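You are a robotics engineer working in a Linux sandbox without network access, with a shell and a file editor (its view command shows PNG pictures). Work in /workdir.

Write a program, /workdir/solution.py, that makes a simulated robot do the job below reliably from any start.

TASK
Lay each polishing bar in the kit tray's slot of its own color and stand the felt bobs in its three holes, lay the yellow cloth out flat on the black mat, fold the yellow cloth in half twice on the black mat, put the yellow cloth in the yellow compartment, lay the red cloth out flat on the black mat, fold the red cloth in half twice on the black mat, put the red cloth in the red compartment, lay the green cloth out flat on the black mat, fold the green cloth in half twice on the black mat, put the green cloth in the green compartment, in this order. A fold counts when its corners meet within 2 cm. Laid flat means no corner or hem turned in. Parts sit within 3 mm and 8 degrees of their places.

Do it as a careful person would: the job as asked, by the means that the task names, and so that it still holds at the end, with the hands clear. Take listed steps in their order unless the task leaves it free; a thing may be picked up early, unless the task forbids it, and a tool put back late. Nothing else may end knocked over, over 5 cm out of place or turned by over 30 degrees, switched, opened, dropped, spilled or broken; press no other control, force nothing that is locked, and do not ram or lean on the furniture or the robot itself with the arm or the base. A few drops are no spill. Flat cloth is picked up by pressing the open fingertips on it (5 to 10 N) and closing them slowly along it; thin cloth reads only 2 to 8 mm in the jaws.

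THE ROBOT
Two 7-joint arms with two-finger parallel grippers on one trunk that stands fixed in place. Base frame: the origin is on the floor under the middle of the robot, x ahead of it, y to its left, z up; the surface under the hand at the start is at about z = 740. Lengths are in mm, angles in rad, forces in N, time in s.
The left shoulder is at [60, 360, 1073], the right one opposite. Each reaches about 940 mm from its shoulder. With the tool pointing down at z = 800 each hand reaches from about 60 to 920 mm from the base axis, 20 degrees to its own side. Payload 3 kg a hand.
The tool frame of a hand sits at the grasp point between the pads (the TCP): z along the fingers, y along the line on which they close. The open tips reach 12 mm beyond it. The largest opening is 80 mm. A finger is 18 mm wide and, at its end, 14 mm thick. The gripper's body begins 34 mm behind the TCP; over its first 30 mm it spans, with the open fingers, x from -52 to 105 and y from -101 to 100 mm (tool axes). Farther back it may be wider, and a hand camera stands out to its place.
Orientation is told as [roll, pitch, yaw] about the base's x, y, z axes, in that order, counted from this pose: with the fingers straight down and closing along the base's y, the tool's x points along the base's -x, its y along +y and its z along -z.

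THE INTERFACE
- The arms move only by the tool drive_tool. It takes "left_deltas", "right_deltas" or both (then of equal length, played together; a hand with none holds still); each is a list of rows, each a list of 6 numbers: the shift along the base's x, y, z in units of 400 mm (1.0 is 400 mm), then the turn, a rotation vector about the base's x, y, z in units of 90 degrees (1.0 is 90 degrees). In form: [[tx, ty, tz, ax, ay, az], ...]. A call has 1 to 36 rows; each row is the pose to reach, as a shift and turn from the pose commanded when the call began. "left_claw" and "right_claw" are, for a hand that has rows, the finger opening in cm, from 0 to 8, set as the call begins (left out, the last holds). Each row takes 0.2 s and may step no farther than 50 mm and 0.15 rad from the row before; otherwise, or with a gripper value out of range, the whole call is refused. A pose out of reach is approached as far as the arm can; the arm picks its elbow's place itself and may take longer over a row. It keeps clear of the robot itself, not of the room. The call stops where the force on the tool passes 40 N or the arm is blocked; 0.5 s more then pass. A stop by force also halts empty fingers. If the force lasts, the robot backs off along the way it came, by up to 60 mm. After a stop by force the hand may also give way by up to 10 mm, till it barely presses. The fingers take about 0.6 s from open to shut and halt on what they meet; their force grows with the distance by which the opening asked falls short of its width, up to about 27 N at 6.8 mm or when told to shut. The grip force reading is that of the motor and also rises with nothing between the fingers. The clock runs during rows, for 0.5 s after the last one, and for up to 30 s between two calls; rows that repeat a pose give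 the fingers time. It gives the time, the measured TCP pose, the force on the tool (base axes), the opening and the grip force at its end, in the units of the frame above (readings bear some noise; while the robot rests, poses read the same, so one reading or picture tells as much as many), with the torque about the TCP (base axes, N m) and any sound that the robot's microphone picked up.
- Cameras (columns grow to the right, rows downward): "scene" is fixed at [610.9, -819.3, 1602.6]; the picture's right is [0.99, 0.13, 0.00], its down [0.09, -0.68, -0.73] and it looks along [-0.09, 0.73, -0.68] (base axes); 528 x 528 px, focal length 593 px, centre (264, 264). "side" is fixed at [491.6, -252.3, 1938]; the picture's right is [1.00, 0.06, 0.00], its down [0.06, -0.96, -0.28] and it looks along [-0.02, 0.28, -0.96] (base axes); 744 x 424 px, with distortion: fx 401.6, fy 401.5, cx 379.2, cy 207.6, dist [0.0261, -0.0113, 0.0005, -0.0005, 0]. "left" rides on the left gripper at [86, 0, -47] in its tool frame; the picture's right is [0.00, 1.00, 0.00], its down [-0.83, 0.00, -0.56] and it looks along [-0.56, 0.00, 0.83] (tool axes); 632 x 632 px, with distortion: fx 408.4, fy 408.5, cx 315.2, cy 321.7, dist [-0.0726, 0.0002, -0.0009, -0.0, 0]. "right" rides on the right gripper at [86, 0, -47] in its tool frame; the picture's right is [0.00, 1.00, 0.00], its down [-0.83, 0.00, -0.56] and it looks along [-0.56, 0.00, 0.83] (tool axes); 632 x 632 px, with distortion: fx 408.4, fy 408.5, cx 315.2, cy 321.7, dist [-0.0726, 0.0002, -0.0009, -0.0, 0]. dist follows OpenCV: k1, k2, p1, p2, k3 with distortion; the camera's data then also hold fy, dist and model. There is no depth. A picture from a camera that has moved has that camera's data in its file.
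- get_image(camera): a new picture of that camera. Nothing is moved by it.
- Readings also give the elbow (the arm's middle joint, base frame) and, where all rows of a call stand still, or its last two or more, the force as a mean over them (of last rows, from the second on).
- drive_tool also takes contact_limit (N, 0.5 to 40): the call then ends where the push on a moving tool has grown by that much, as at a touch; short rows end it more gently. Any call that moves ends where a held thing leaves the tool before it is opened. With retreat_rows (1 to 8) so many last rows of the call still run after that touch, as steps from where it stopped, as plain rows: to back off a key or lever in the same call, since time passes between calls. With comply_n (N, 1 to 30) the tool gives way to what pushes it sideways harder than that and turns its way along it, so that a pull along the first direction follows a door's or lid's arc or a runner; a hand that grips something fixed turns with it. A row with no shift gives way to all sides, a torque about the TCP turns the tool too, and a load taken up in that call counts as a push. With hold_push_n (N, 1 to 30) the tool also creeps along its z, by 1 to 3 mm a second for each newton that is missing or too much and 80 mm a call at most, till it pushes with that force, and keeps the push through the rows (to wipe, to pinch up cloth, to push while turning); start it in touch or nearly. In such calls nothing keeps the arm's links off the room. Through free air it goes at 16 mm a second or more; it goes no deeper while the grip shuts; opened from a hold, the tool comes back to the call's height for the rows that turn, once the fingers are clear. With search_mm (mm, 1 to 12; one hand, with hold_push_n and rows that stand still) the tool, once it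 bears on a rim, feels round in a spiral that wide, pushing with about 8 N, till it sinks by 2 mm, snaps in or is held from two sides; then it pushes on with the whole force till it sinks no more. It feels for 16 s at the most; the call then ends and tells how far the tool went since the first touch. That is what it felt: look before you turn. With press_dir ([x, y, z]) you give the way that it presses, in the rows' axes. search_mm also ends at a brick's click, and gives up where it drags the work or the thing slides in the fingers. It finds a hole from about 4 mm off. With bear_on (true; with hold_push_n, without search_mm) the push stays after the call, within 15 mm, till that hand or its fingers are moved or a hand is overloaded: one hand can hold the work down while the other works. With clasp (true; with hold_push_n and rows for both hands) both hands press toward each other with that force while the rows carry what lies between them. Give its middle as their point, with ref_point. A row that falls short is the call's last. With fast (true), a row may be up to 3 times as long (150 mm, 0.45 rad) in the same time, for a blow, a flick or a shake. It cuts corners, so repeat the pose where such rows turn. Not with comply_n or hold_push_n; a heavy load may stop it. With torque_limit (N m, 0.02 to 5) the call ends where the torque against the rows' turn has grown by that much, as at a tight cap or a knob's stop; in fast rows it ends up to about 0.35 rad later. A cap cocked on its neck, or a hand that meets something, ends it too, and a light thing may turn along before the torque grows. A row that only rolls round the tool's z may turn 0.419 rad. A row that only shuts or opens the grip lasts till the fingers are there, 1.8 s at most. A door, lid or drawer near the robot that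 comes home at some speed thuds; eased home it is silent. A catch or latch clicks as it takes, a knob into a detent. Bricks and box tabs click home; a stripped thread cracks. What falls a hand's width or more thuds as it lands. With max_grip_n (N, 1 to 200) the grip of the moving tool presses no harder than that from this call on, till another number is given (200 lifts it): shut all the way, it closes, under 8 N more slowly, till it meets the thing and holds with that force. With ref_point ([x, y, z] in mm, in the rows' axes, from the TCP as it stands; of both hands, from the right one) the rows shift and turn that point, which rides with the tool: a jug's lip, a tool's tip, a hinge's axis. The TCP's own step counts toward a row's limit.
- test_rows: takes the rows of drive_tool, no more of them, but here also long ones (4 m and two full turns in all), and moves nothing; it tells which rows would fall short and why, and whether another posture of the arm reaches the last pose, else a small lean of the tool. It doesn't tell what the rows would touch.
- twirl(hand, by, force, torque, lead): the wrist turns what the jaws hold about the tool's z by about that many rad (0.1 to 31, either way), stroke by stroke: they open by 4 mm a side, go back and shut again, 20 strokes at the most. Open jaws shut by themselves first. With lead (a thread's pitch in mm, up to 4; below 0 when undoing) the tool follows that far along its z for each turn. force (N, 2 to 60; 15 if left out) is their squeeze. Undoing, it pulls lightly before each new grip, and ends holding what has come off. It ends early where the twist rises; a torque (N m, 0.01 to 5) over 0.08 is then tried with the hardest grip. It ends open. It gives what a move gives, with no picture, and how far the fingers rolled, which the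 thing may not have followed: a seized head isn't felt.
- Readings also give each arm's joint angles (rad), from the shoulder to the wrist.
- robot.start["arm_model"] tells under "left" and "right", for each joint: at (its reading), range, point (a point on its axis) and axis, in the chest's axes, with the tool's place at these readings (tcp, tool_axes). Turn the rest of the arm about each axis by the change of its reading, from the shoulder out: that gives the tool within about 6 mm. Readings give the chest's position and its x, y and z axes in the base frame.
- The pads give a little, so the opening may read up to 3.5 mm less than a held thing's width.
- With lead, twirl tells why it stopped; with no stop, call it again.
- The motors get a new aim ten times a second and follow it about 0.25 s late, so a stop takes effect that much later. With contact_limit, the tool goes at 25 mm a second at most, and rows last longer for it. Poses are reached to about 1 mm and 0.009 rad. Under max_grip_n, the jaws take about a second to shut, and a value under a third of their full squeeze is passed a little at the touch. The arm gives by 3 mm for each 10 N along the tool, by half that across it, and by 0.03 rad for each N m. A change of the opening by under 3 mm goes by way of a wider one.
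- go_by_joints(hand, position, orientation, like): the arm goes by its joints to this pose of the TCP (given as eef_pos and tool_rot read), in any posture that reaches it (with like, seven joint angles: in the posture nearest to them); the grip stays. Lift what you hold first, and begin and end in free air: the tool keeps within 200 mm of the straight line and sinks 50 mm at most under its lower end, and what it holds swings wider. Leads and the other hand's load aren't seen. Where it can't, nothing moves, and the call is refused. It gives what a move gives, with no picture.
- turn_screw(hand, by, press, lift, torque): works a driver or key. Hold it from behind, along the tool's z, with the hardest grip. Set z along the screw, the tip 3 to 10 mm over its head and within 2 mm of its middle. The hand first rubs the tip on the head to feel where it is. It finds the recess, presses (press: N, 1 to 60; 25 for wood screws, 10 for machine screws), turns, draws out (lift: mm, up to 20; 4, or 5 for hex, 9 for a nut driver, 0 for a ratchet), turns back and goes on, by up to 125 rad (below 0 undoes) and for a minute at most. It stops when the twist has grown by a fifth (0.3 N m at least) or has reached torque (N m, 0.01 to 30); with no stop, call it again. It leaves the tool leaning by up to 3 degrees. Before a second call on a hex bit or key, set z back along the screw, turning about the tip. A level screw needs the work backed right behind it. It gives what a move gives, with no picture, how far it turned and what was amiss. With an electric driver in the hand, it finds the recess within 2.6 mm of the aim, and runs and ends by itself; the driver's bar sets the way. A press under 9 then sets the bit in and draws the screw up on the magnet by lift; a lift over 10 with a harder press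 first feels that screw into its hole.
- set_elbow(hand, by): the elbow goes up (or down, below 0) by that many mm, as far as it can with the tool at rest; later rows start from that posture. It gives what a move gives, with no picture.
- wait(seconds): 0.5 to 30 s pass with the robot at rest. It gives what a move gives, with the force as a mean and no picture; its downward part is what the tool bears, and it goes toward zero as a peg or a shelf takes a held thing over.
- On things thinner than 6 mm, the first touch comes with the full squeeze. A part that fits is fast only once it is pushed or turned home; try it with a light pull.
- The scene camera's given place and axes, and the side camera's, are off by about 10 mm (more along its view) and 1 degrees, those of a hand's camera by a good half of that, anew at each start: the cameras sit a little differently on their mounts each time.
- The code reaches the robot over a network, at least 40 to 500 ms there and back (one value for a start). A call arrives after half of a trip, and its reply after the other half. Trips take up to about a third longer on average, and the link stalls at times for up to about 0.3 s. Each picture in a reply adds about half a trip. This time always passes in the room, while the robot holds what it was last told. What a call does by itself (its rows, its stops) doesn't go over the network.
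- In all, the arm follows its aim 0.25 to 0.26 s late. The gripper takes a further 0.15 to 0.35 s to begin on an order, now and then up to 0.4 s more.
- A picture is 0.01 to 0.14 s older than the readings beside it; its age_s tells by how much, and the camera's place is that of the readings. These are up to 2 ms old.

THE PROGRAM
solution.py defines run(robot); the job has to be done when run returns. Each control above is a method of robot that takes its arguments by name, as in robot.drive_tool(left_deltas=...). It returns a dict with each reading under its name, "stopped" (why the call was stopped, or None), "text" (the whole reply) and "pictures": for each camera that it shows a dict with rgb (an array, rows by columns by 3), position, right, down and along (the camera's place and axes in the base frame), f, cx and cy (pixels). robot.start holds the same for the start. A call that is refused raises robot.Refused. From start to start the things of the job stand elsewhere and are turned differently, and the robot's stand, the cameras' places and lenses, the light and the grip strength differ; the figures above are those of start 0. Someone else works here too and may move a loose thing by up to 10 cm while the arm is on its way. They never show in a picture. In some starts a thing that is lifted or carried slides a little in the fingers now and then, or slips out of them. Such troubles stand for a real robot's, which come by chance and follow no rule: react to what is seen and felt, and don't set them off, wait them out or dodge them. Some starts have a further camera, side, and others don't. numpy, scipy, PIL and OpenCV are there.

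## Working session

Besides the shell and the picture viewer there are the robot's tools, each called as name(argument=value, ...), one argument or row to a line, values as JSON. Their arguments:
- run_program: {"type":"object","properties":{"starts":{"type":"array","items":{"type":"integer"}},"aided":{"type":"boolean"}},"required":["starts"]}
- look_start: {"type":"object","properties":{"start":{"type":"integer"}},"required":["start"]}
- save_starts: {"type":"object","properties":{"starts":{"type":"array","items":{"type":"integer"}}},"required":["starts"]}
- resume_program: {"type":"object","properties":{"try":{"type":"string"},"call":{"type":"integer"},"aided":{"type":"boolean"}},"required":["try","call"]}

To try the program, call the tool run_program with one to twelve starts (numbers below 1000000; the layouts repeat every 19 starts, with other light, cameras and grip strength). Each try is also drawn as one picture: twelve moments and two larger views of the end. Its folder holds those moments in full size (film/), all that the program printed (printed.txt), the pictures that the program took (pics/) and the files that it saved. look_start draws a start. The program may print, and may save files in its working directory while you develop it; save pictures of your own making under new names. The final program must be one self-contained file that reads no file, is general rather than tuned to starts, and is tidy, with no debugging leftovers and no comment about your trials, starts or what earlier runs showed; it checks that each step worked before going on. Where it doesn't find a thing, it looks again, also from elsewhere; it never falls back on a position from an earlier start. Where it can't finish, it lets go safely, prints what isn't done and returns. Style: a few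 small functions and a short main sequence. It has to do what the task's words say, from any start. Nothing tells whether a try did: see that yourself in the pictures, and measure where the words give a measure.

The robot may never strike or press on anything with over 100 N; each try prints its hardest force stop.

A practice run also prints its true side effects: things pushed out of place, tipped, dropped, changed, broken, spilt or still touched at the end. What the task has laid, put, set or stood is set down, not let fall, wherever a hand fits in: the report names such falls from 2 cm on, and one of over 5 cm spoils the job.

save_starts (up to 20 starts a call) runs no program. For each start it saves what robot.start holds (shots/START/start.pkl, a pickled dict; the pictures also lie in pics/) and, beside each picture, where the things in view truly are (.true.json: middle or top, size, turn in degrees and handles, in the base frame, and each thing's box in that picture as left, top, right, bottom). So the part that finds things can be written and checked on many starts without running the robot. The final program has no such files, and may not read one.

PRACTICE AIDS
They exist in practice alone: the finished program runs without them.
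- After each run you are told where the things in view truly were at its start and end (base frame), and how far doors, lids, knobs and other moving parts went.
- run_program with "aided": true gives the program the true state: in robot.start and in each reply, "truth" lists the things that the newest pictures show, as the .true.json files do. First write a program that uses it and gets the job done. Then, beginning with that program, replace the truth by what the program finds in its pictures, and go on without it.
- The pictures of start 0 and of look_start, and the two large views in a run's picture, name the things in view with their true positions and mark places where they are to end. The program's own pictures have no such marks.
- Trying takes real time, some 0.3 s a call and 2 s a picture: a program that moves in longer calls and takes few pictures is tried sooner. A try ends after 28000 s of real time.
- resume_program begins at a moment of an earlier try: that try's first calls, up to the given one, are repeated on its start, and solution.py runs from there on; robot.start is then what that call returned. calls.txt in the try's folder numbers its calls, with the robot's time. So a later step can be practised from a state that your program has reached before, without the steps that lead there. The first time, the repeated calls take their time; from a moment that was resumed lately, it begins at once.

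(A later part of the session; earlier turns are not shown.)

View /workdir/tmp/m.png

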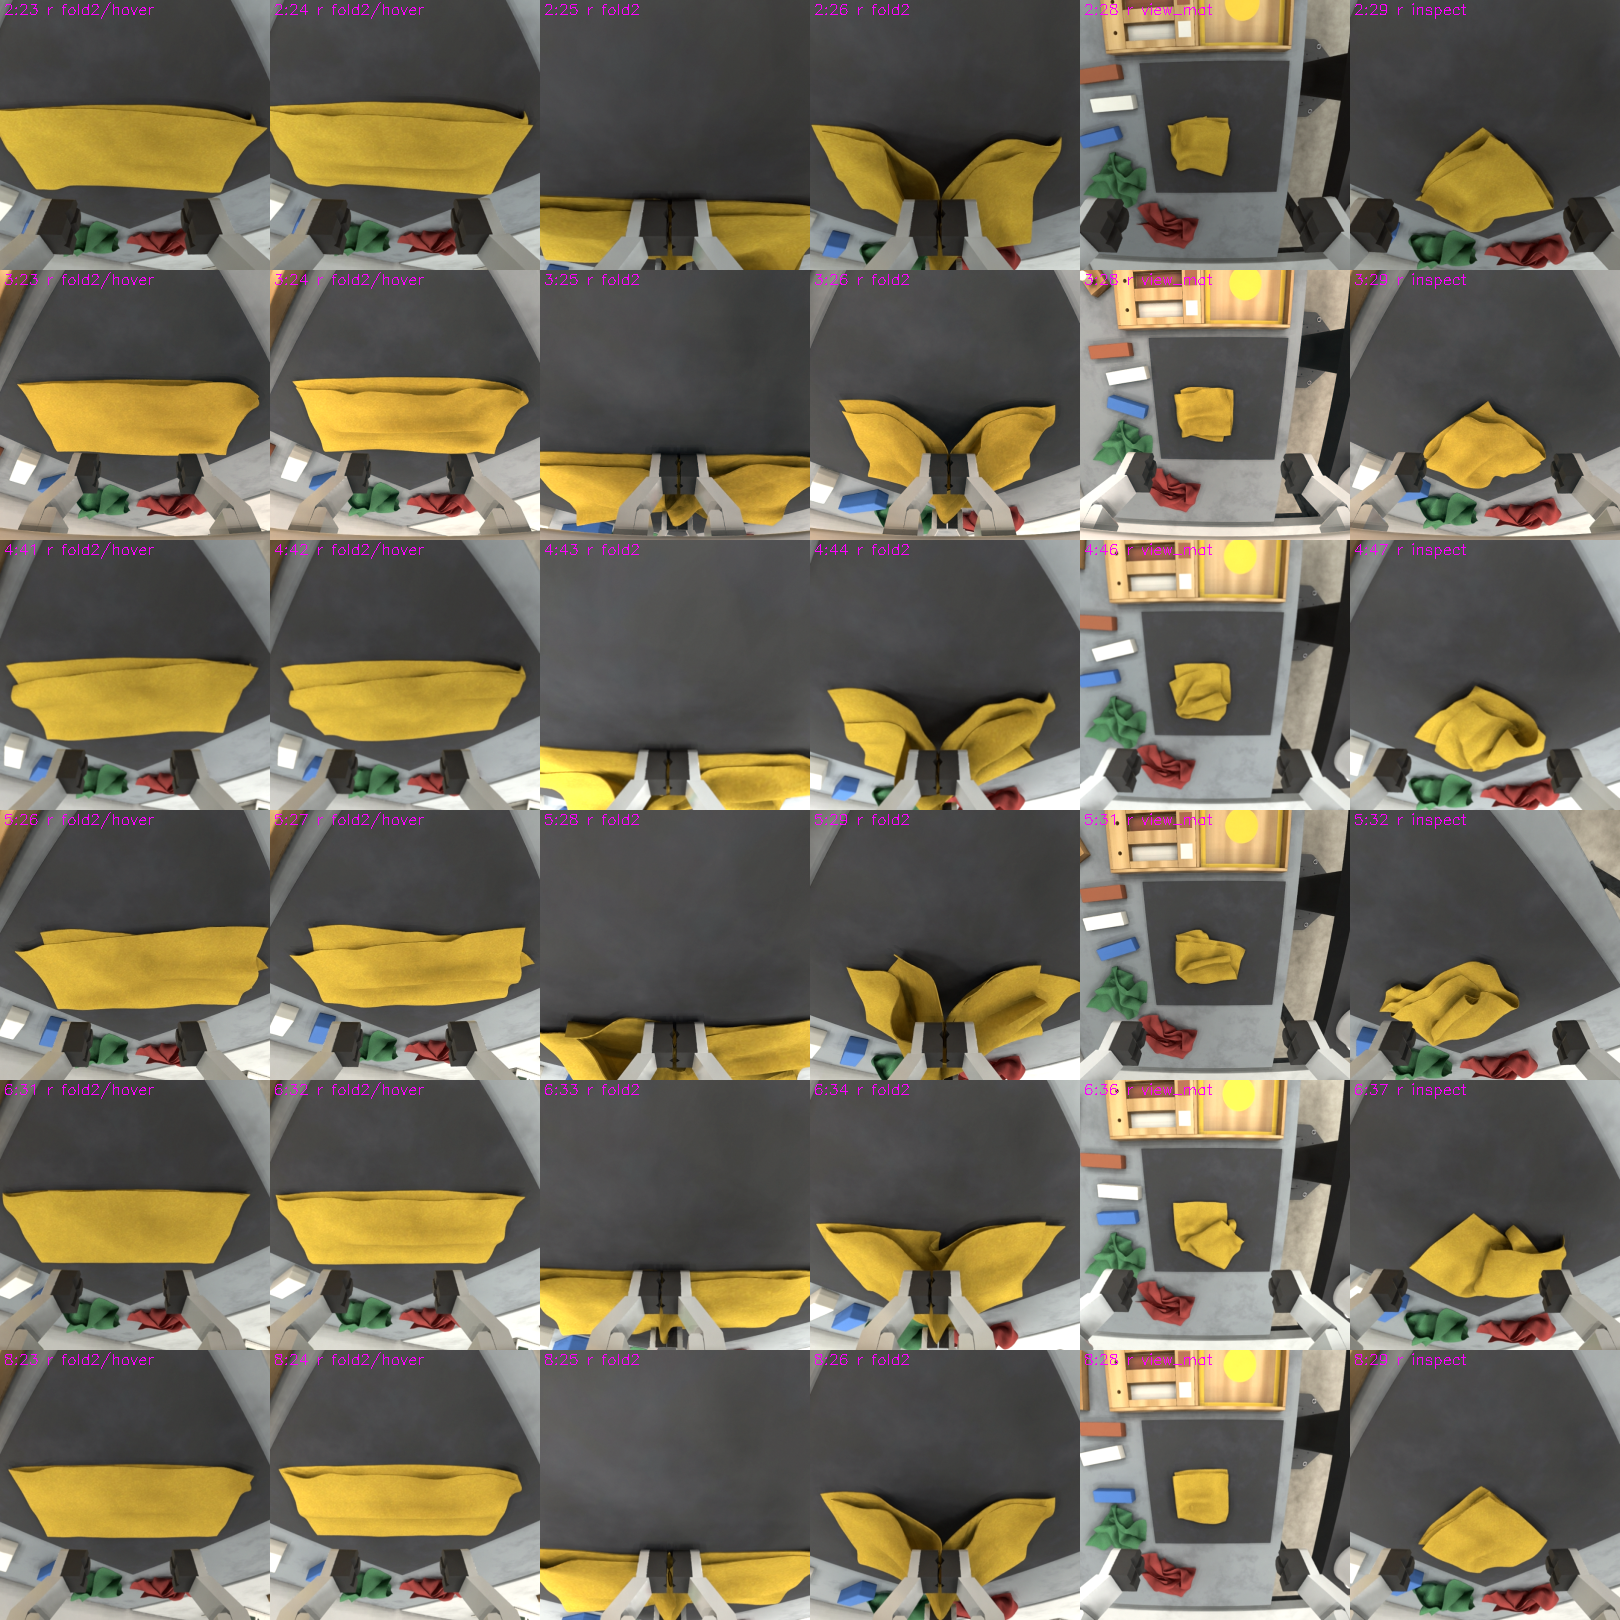

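```bash
cd /workdir && for s in 2 3 4 5 6 8; do echo "== $s"; grep -E "stow(/touch/press)? n|CLAMP|pic .*stow" runs/019_start$s/log.txt | awk '/pic/{printf "p%s ",$2;next}/CLAMP/{print; next}{for(i=1;i<=NF;i++) if($i ~ /^r\[/){n=split($i,a,","); printf "(z%s ",a[3]} else if($i ~ /^[FTw]\[?-?[0-9]/) printf "%s ",$i; if($0 ~ /stopped/) printf "STOP"; printf ") "}' | cut -c1-700| head -2; done; for s in 6 20; do echo "== 020 $s";  grep -E "clamp_crease(/touch/press)? n|CLAMP" runs/020_start$s/log.txt | awk '/CLAMP/{print; next}{for(i=1;i<=NF;i++) if($i ~ /^r\[/){n=split($i,a,","); printf "(z%s ",a[3]} else if($i ~ /^[FTw]\[?-?[0-9]/) printf "%s ",$i; if($0 ~ /stopped/) printf "STOP"; printf ") "}' | cut -c1-700; done
```

```text
== 2
(z758.2] F[-4,-5,10] w53.4 T[34,7] ) p30 (z758.6] F[5,0,8] w47.1 T[39,2] ) (z758.7] F[8,-1,9] w37.6 T[45,10] ) p31 (z758.7] F[6,1,4] w29.9 T[-18,3] ) (z759.4] F[8,-2,9] w23.4 T[32,5] ) p32 (z759.2] F[1,-1,0] w13.1 T[4,-2] STOP) (z759.0] F[2,0,5] w7.9 T[4,-1] ) (z759.0] F[3,-2,9] w7.9 T[14,8] ) (z759.0] F[4,-2,8] w7.9 ) CLAMP 54 10 5.60 7.90
p33 (z889.8] F[0,0,1] w3.3 ) F[-1,0,0] w40.2 ) p34 F[-1,0,0] w40.2 (z910.0] F[-1,0,0] w3.3 ) (z770.7] F[0,0,2] w3.2 ) p35 (z769.9] F[1,0,0] w50.2 ) p36 (z923.2] F[0,1,1] w79.9 ) p37 
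== 3
(z756.9] F[-6,-8,19] w43.1 T[51,13] ) p30 (z757.7] F[3,-4,18] w37.2 T[60,11] ) (z758.0] F[17,1,16] w31.1 T[73,7] ) p31 (z758.4] F[15,-3,17] w22.7 T[61,6] ) (z758.4] F[1,1,2] w12.7 T[-2,2] STOP) p32 (z758.8] F[6,1,9] w8.8 T[11,5] ) (z758.9] F[7,3,18] w5.7 T[4,-3] ) (z758.9] F[8,3,18] w5.7 ) CLAMP 44 20 4.50 5.70
p33 (z900.2] F[0,0,0] w2.5 ) F[0,0,0] w39.5 ) p34 F[0,0,-1] w39.5 (z924.8] F[0,-1,0] w2.5 ) (z769.9] F[1,0,2] w2.7 ) p35 (z769.4] F[0,0,1] w50.0 ) p36 (z923.2] F[0,-1,0] w80.0 ) p37 
== 4
(z758.4] F[-2,-3,11] w33.2 T[25,4] ) p48 (z758.7] F[6,2,8] w26.8 T[29,2] ) (z759.2] F[8,1,9] w17.8 T[30,4] ) p49 (z759.2] F[5,-1,9] w9.1 T[21,0] ) (z759.1] F[4,-2,10] w6.6 T[1,7] ) p50 (z759.1] F[5,-2,10] w6.6 ) CLAMP 34 10 5.60 6.60
p51 (z919.9] F[0,0,0] w2.7 ) F[0,0,0] w39.5 ) p52 F[-1,0,0] w39.5 (z935.9] F[0,1,0] w2.7 ) (z770.3] F[-1,0,2] w2.7 ) p53 (z769.2] F[-2,0,-1] w49.7 ) p54 (z924.1] F[0,0,-1] w80.0 ) p55 
== 5
(z757.8] F[-3,-3,10] w53.5 T[28,-2] ) p33 (z758.3] F[5,-4,10] w45.2 T[42,8] ) (z758.6] F[7,-3,9] w38.6 T[39,3] ) p34 (z758.9] F[9,-3,8] w31.8 T[38,-8] ) (z759.0] F[0,1,0] w22.1 T[-1,1] STOP) p35 (z758.8] F[5,0,9] w15.5 T[21,7] ) (z759.3] F[5,0,9] w9.8 T[6,-3] ) (z761.6] F[3,0,13] w6.4 T[-5,-1] ) (z761.6] F[2,-1,14] w6.4 ) CLAMP 54 10 5.60 6.40
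p36 (z914.2] F[0,0,0] w3.2 ) F[0,0,0] w39.7 ) p37 F[0,0,-1] w39.7 (z932.9] F[0,1,0] w3.2 ) (z770.3] F[-1,0,3] w3.2 ) p38 (z768.9] F[0,0,1] w49.8 ) p39 (z922.2] F[0,0,0] w79.8 ) p40 
== 6
(z757.2] F[-4,-6,19] w42.7 T[57,4] ) p38 (z758.0] F[5,-4,18] w37.2 T[64,9] ) (z757.9] F[14,-1,18] w27.9 T[71,9] ) p39 (z758.4] F[0,0,-1] w24.8 T[0,2] STOP) (z758.3] F[1,-5,20] w16.5 T[45,5] ) p40 (z758.5] F[8,-5,20] w7.0 T[41,10] ) (z758.3] F[15,-3,16] w2.3 T[36,7] ) (z758.3] F[12,-2,17] w2.3 ) CLAMP 44 20 4.50 2.30
p41 (z762.4] F[1,0,2] w36.0 T[9,1] STOP) p42 (z758.8] F[-2,-4,11] w43.7 T[18,-4] ) p43 (z758.9] F[0,-1,7] w36.9 T[17,-6] ) (z759.1] F[0,-5,9] w32.8 T[32,-5] ) p44 (z759.1] F[4,-4,12] w22.0 T[29,2] ) (z759.2] F[1,-6,16] w13.7 T[50,8] ) p45 (z759.1] F[0,-1,11] w6.1 T[10,9] ) (z759.2] F[-2,-2,11] w2.5 T[-11,5] ) (z759.2] F[-2,-1,11] w2.5 ) CLAMP 44 10 5.60 2.50
== 8
(z758.1] F[-3,-5,11] w52.8 T[34,7] ) p30 (z758.5] F[6,0,9] w48.0 T[39,6] ) (z758.6] F[7,-2,7] w38.9 T[37,1] ) p31 (z758.7] F[0,0,1] w29.0 T[-1,2] STOP) (z758.7] F[6,-1,8] w24.0 T[32,4] ) p32 (z758.7] F[0,0,0] w14.6 T[-4,-4] STOP) (z758.7] F[1,-4,12] w7.1 T[14,11] ) (z759.0] F[3,-4,10] w7.5 T[22,4] ) (z759.0] F[3,-4,10] w7.3 ) CLAMP 54 10 5.60 7.30
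p33 (z887.4] F[-1,-1,0] w7.2 ) F[0,0,0] w40.2 ) p34 F[1,0,-1] w40.2 (z904.5] F[1,0,0] w7.2 ) (z770.2] F[0,0,1] w7.2 ) p35 (z770.3] F[0,0,0] w50.1 ) p36 (z924.7] F[0,0,0] w80.0 ) p37 
== 020 6
(z758.4] F[-1,-1,8] w49.2 T[29,1] ) (z758.5] F[6,2,7] w43.6 T[36,5] ) (z758.6] F[1,0,0] w33.6 T[0,-2] STOP) (z758.5] F[2,-6,13] w28.2 T[25,7] ) (z759.1] F[2,-4,13] w19.4 T[20,6] ) (z759.4] F[-1,-5,12] w17.2 T[19,8] ) (z758.7] F[2,-1,9] w6.3 T[15,9] ) (z758.5] F[4,3,7] w2.0 T[8,0] ) (z758.5] F[4,3,8] w2.0 ) CLAMP 2.00
(z764.0] F[0,1,1] w44.0 T[0,1] STOP) (z758.3] F[-1,-4,10] w49.6 T[32,8] ) (z758.5] F[4,-4,10] w43.7 T[40,8] ) (z758.9] F[6,-5,9] w36.6 T[34,6] ) (z758.8] F[0,-2,1] w26.7 T[-4,2] STOP) (z758.7] F[3,-3,11] w20.2 T[27,4] ) (z759.0] F[7,-2,10] w15.0 T[28,9] ) (z758.9] F[0,1,2] w6.4 T[-1,3] STOP) (z758.6] F[-3,-2,6] w2.9 T[-4,3] ) (z758.6] F[-3,0,6] w2.9 ) CLAMP 2.90
(z763.1] F[-9,2,13] w48.5 T[30,4] ) (z758.3] F[-4,-6,11] w49.2 T[29,0] ) (z758.5] F[4,-3,9] w43.7 T[38,10] ) (z758.8] F[8,0,10] w36.4 T[39,5] ) (z759.3] F[0,0,0] w31.4 T[4,-1] STOP) (z758.8] F[5,2,11] w21.0 T[29,-2] ) (z759.1] F[2,-2,14] w12.2 T[21,3] ) (z758.9] F[5,-2,10] w7.0 T[23,4] ) (z758.5] F[4,-2,10] w2.8 T[8,1] ) (z758.5] F[4,-2,10] w2.8 ) CLAMP 2.80
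(z763.7] F[-4,-1,8] w49.0 T[18,-4] STOP) 
== 020 20
(z758.7] F[-4,-5,12] w49.1 T[25,-2] ) (z758.5] F[-3,-4,10] w42.8 T[21,6] ) (z758.3] F[6,-1,7] w34.0 T[32,11] ) (z759.3] F[2,-5,10] w31.6 T[31,-1] ) (z759.0] F[3,-4,11] w21.8 T[26,10] ) (z759.5] F[2,-6,9] w17.7 T[26,0] ) (z758.8] F[5,-1,9] w7.8 T[17,-1] ) (z758.6] F[0,-3,10] w3.1 T[1,5] ) (z758.6] F[-1,-4,9] w3.1 ) CLAMP 3.10
(z763.8] F[0,1,1] w48.6 T[-3,6] STOP) (z758.0] F[-3,-3,11] w49.3 T[37,2] ) (z758.8] F[3,-2,9] w42.8 T[38,3] ) (z758.9] F[1,-4,10] w34.2 T[36,3] ) (z758.7] F[0,-4,12] w27.3 T[24,7] ) (z758.8] F[2,-5,10] w20.2 T[25,6] ) (z759.1] F[7,0,8] w12.6 T[25,-1] ) (z759.0] F[3,3,9] w8.0 T[12,-6] ) (z758.9] F[1,2,9] w8.0 T[0,-2] ) (z759.0] F[2,2,9] w8.0 ) CLAMP 8.00
```

```bash
cd /workdir && for s in 3 4 30; do echo "=== $s"; grep -nE "stand_bob|SEEN a felt|HELD|RESULT|sunk|searched|TROUBLE" runs/020_start$s/log.txt | awk -F: '{ $1=""; print }' | awk '/stand_bob/{f=1} f' | grep -vE "survey|pic |park" | sed 's/stand_bob\///; s/transfer\///; s/the commanded pose.*//' | cut -c1-200 | head -42; done
```

```text
=== 3
   SEEN a felt bob [767.8,-198.2,796.3] [767.0,-198.2,797.8] [766.8,-197.6,797.8] 0.09
   SEEN a felt bob [747.2,-163.5,795.8] [746.4,-163.6,797.8] [746.0,-162.8,797.8] 0.18
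   SEEN a felt bob [726.6,-129.6,795.3] [725.6,-130.0,797.8] [725.3,-129.0,797.8] 0.15
 t191 pick_up/travel n9 r[723.1,-130.1,816.0] F[0,0,0] w26.2 g0 
 t193 pick_up n1 r[726.8,-129.5,786.8] F[0,1,-1] w26.2 g0 
 t194 pick_up n1 r[727.7,-129.1,787.2] F[0,-1,-1] w17.0 g45 
 t196 lift n4 r[728.4,-130.8,857.2] F[1,0,0] w17.0 g44 
 t198 transfer n10 r[587.2,-121.5,856.6] F[0,0,0] w17.0 g44 
 t200 transfer n3 r[658.8,-175.7,852.9] F[1,-1,1] w0.0 g34 
 t201 lower_into n4 r[658.2,-175.1,853.9] F[0,2,0] w0.0 g34 stopped in row 1 (right hand)  the held thing left the tool; 
 t202 release n1 r[659.0,-175.2,852.8] F[0,0,0] w26.8 g0 
 t204 release/lift n4 r[658.2,-175.4,922.4] F[0,1,-1] w26.8 g0 
 RESULT [658.2,-175.4,922.4] fe[724,-212,749]/-6/90 fe[747,-164,772]/-59/0 fe[768,-198,772]/-59/0
 TROUBLE stand_bob 0 stopped in row 1 (right hand)  the held thing left the tool; 
   SEEN a felt bob [768.7,-198.4,794.3] [767.0,-198.2,797.8] [766.4,-196.8,797.8] 0.27
   SEEN a felt bob [747.7,-163.4,794.3] [746.4,-163.6,797.8] [745.4,-162.2,797.8] 0.46
 t222 pick_up/travel n9 r[746.3,-164.6,813.4] F[0,0,0] w26.0 g0 
 t224 pick_up n1 r[749.2,-162.9,788.0] F[0,0,-1] w26.0 g0 
 t226 pick_up n1 r[749.1,-163.2,787.6] F[0,0,1] w17.1 g44 
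 t227 lift n4 r[747.8,-161.5,855.6] F[-1,0,0] w16.3 g44 
 t230 transfer n10 r[586.6,-123.4,857.9] F[0,0,-1] w16.3 g44 
 t232 transfer n3 r[659.6,-175.7,854.6] F[-1,0,2] w16.3 g44 
 t233 lower_into n4 r[658.9,-175.5,824.9] F[0,0,1] w16.3 g44 
 HELD [658.9,-175.5,824.9] fe[724,-212,749]/-6/90 fe[658,-175,788]/-52/1 fe[768,-198,772]/-59/0
 t235 lower_into n8 r[659.6,-175.3,816.6] F[0,0,0] w16.3 g44 stopped in row 4 (right hand)  the force on the tool changed by as much as was asked; the commanded 
   sunk [-0.5,0.4,2.6]
 t252 lower_into n2 r[660.3,-175.2,814.1] F[0,1,8] w16.3 g44 T[3,8]  the right tool went since the first touch  [0.3, -0.2, -2.3]
   searched 4 [-1.2,0.3,5.1]
 t253 lower_into n1 r[660.4,-176.1,820.1] F[1,2,-1] w16.3 g43 
 t254 lower_into n3 r[658.8,-174.9,826.2] F[0,0,0] w16.3 g44 
 HELD [658.8,-174.9,826.2] fe[724,-212,749]/-6/90 fe[658,-175,792]/-51/1 fe[768,-198,772]/-59/0
 t256 lower_into n9 r[659.2,-175.3,814.0] F[-1,1,0] w16.3 g44 stopped in row 5 (right hand)  the force on the tool changed by as much as was asked; the commanded 
   sunk [-0.1,0.4,5.2]
 t274 lower_into n2 r[660.0,-168.2,812.8] F[-5,-2,8] w16.4 g44 T[9,16]  the right tool went since the first touch  [0.6, 7.1, -1.3]
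   searched 7 [-0.9,-6.7,6.4]
 t274 lower_into n1 r[661.6,-167.2,821.9] F[0,-1,-2] w16.4 g44 
 t276 lower_into n3 r[659.2,-174.0,824.9] F[-1,2,0] w16.4 g44 
 HELD [659.2,-174.0,824.9] fe[724,-212,749]/-6/90 fe[658,-174,792]/-51/3 fe[768,-198,772]/-59/0
 t277 lower_into n8 r[659.4,-175.8,819.1] F[0,0,0] w16.4 g44 stopped in row 4 (right hand)  the force on the tool changed by as much as was asked; the commanded 
   sunk [-0.3,0.9,0.1]
 t295 lower_into n2 r[658.4,-168.8,812.0] F[-5,-2,9] w16.4 g44 T[12,22]  the right tool went since the first touch  [-0.1, 6.5, -0.7]
   searched 12 [0.7,-6.1,7.2]
=== 4
   SEEN a felt bob [754.0,-166.6,796.7] [753.4,-166.6,798.1] [752.8,-166.0,798.1] 0.26
   SEEN a felt bob [747.7,-206.2,796.2] [746.8,-206.0,798.1] [746.4,-205.2,798.1] 0.17
   SEEN a felt bob [760.8,-127.5,797.1] [760.4,-127.6,798.1] [760.0,-127.2,798.1] 0.17
 t148 pick_up/travel n10 r[746.6,-202.9,817.3] F[1,0,-1] w26.5 g0 
 t149 pick_up n1 r[747.9,-207.0,789.6] F[0,0,0] w26.5 g0 
 t150 pick_up n1 r[747.7,-207.1,789.1] F[0,0,0] w17.2 g21 
 t152 lift n4 r[747.6,-208.2,859.6] F[0,0,0] w0.0 g14 
 t152 transfer n11 r[748.0,-208.2,859.7] F[0,1,2] w0.0 g15 stopped in row 1 (right hand)  the held thing left the tool; 
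 t154 release n1 r[748.0,-207.7,859.8] F[0,0,0] w26.9 g0 
 t155 release/lift n4 r[747.9,-208.3,930.2] F[0,0,0] w26.9 g0 
 RESULT [747.9,-208.3,930.2] fe[762,-127,772]/-100/0 fe[755,-165,772]/-100/6 fe[692,-202,749]/-6/90
 TROUBLE stand_bob 0 stopped in row 1 (right hand)  the held thing left the tool; 
   SEEN a felt bob [760.8,-127.1,797.3] [760.4,-127.2,798.1] [760.2,-126.9,798.1] 0.10
   SEEN a felt bob [754.2,-162.4,797.1] [753.6,-162.4,798.1] [753.6,-162.0,798.1] 0.00
 t172 pick_up/travel n9 r[757.0,-161.7,821.0] F[0,-1,1] w26.2 g0 
 t174 pick_up n1 r[755.6,-161.5,810.2] F[1,1,1] w26.2 g0 stopped in row 1 (right hand)  the force on the tool changed by as much as was asked; the commanded 
 t175 pick_up/release n1 r[755.8,-161.5,810.3] F[0,0,0] w26.9 g0 
 t176 pick_up/release/lift n4 r[755.2,-162.8,879.0] F[0,0,-1] w26.9 g0 
 TROUBLE stand_bob 0 the fingers missed the part
   SEEN a felt bob [754.8,-162.8,796.1] [753.6,-162.8,798.1] [753.6,-162.0,798.1] 0.00
   SEEN a felt bob [761.3,-127.3,796.3] [760.3,-127.6,798.1] [760.0,-126.8,798.1] 0.11
 t193 pick_up/travel n9 r[753.5,-161.7,821.7] F[0,0,0] w25.7 g0 
 t195 pick_up n1 r[753.8,-162.2,810.1] F[0,0,1] w25.7 g0 stopped in row 1 (right hand)  the force on the tool changed by as much as was asked; the commanded 
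 t196 pick_up/release n1 r[753.8,-162.2,809.9] F[-1,-1,2] w26.8 g0 
 t197 pick_up/release/lift n4 r[754.7,-162.3,877.4] F[0,0,-1] w26.8 g0 
 TROUBLE stand_bob 1 the fingers missed the part
   SEEN a felt bob [754.1,-162.4,797.6] [753.6,-162.4,798.1] [753.8,-162.2,798.1] 0.09
   SEEN a felt bob [758.1,-128.4,798.0] [758.0,-128.4,798.1] [757.9,-128.4,798.1] 0.07
 t214 pick_up/travel n9 r[755.6,-161.8,819.1] F[0,0,1] w25.9 g0 
 t215 pick_up n1 r[756.4,-161.7,810.3] F[0,0,2] w25.9 g0 stopped in row 1 (right hand)  the force on the tool changed by as much as was asked; the commanded 
 t217 pick_up/release n1 r[755.6,-161.8,810.3] F[0,0,2] w26.9 g0 
 t218 pick_up/release/lift n4 r[755.4,-161.2,877.0] F[0,0,0] w27.0 g0 
 TROUBLE stand_bob 1 the fingers missed the part
   SEEN a felt bob [755.0,-162.8,796.1] [754.0,-162.8,798.1] [753.6,-162.0,798.1] 0.17
   SEEN a felt bob [759.3,-128.7,795.6] [757.8,-129.0,798.1] [757.6,-128.0,798.1] 0.08
 t235 pick_up/travel n9 r[753.6,-163.4,817.3] F[0,0,-1] w26.2 g0 
 t236 pick_up n1 r[754.8,-163.0,809.7] F[0,0,2] w26.1 g0 stopped in row 1 (right hand)  the force on the tool changed by as much as was asked; the commanded 
 t238 pick_up/release n1 r[754.0,-163.4,809.8] F[-1,1,2] w27.0 g0 
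 t239 pick_up/release/lift n4 r[754.3,-161.9,882.0] F[0,0,0] w27.0 g0 
 TROUBLE stand_bob 2 the fingers missed the part
   SEEN a felt bob [754.4,-162.4,797.2] [754.0,-162.4,798.1] [753.6,-162.0,798.1] 0.17
   SEEN a felt bob [759.0,-129.1,797.1] [758.4,-129.2,798.1] [758.4,-128.8,798.1] 0.00
=== 30
   SEEN a felt bob [720.1,-224.1,797.1] [720.2,-224.0,797.8] [719.4,-223.6,797.8] 0.37
   SEEN a felt bob [723.8,-184.4,795.3] [723.0,-184.4,797.8] [722.4,-183.4,797.8] 0.28
   SEEN a felt bob [725.7,-144.4,798.0] [726.2,-144.4,797.8] [725.4,-144.4,797.8] 0.36
 t174 pick_up/travel n10 r[719.1,-221.8,812.8] F[0,-1,-1] w25.9 g0 
 t176 pick_up n1 r[719.6,-222.9,790.6] F[1,0,0] w25.9 g0 
 t177 pick_up n1 r[719.6,-223.0,790.7] F[0,1,0] w17.0 g33 
 t178 lift n4 r[719.9,-224.4,863.0] F[0,0,0] w17.2 g33 
 t181 transfer n10 r[586.1,-123.0,856.8] F[0,0,-1] w17.2 g32 
 t184 transfer n3 r[652.9,-173.8,857.7] F[0,0,-1] w17.2 g33 
 t185 lower_into n4 r[656.6,-174.4,823.6] F[1,0,-1] w17.2 g33 
 HELD [656.6,-174.4,823.6] fe[727,-145,772]/-94/0 fe[724,-185,772]/-94/0 fe[658,-175,805]/-96/1
 t187 lower_into n8 r[657.2,-176.1,818.6] F[0,0,0] w17.2 g32 stopped in row 3 (right hand)  the force on the tool changed by as much as was asked; the commanded 
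   sunk [-2.5,1.4,0.9]
 t194 lower_into n2 r[653.7,-173.9,798.7] F[1,-1,0] w17.2 g33 T[-2,-2] stopped in row 2 (right hand)  it sank and bears again, or is held from two sides; the commanded pos the right tool went since th
   searched 4 [1.0,-0.8,20.8]
 t196 release n1 r[653.6,-173.9,798.7] F[-1,0,0] w27.0 g0 
 t197 release/lift n4 r[656.0,-174.9,867.0] F[0,0,0] w27.0 g0 
 RESULT [656.0,-174.9,867.0] fe[727,-145,772]/-94/0 fe[724,-185,772]/-94/0 fe[655,-175,780]/-96/0
   SEEN a felt bob [726.8,-144.3,797.0] [727.0,-144.4,797.8] [725.8,-144.0,797.8] 0.54
   SEEN a felt bob [723.2,-184.0,797.5] [723.4,-184.0,797.8] [722.8,-183.8,797.8] 0.27
 t209 pick_up/travel n9 r[723.0,-181.8,819.2] F[-1,0,0] w26.1 g0 
 t211 pick_up n1 r[723.0,-184.2,789.1] F[0,-1,-1] w26.1 g0 
 t213 pick_up n1 r[722.9,-184.3,788.9] F[0,0,-1] w17.1 g33 
 t214 lift n4 r[721.2,-186.2,859.1] F[0,0,0] w0.0 g25 
 t215 transfer n10 r[721.1,-186.0,858.3] F[0,1,0] w0.0 g24 stopped in row 1 (right hand)  the held thing left the tool; 
 t217 release n1 r[721.3,-185.8,858.5] F[0,0,-1] w27.0 g0 
 t219 release/lift n4 r[721.2,-186.3,927.8] F[0,0,0] w27.0 g0 
 RESULT [721.2,-186.3,927.8] fe[726,-146,772]/-94/0 fe[721,-212,771]/177/90 fe[655,-175,780]/-96/0
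 TROUBLE stand_bob 1 stopped in row 1 (right hand)  the held thing left the tool; 
   SEEN a felt bob [725.2,-146.0,797.8] [725.0,-146.0,797.8] [725.4,-146.0,797.8] 0.18
 t241 pick_up/travel n9 r[728.5,-143.8,817.5] F[0,1,0] w25.7 g0 
 t243 pick_up n1 r[725.6,-145.3,791.3] F[0,0,0] w25.7 g0 
 t245 pick_up n1 r[725.6,-145.4,791.0] F[0,1,0] w17.3 g33 
 t246 lift n4 r[725.2,-144.8,862.1] F[0,0,-1] w17.3 g33 
 t249 transfer n10 r[584.4,-123.1,856.6] F[0,0,0] w17.3 g33 
 t252 transfer n3 r[657.2,-124.0,854.3] F[0,1,0] w17.3 g33 
 t253 lower_into n4 r[655.5,-123.6,822.9] F[-1,0,0] w17.3 g33 
 HELD [655.5,-123.6,822.9] fe[656,-124,804]/-96/1 fe[721,-212,771]/177/90 fe[655,-175,780]/-96/0
 t255 lower_into n8 r[656.8,-123.1,818.9] F[0,0,-1] w17.3 g33 stopped in row 3 (right hand)  the force on the tool changed by as much as was asked; the commanded 
   sunk [-0.2,-0.1,0.1]
 t260 lower_into n2 r[654.6,-123.3,798.9] F[0,1,0] w17.3 g33 T[1,0] stopped in row 2 (right hand)  it sank and bears again, or is held from two sides; the commanded pos the right tool went since the f
   searched 4 [2.0,0.1,20.1]
```

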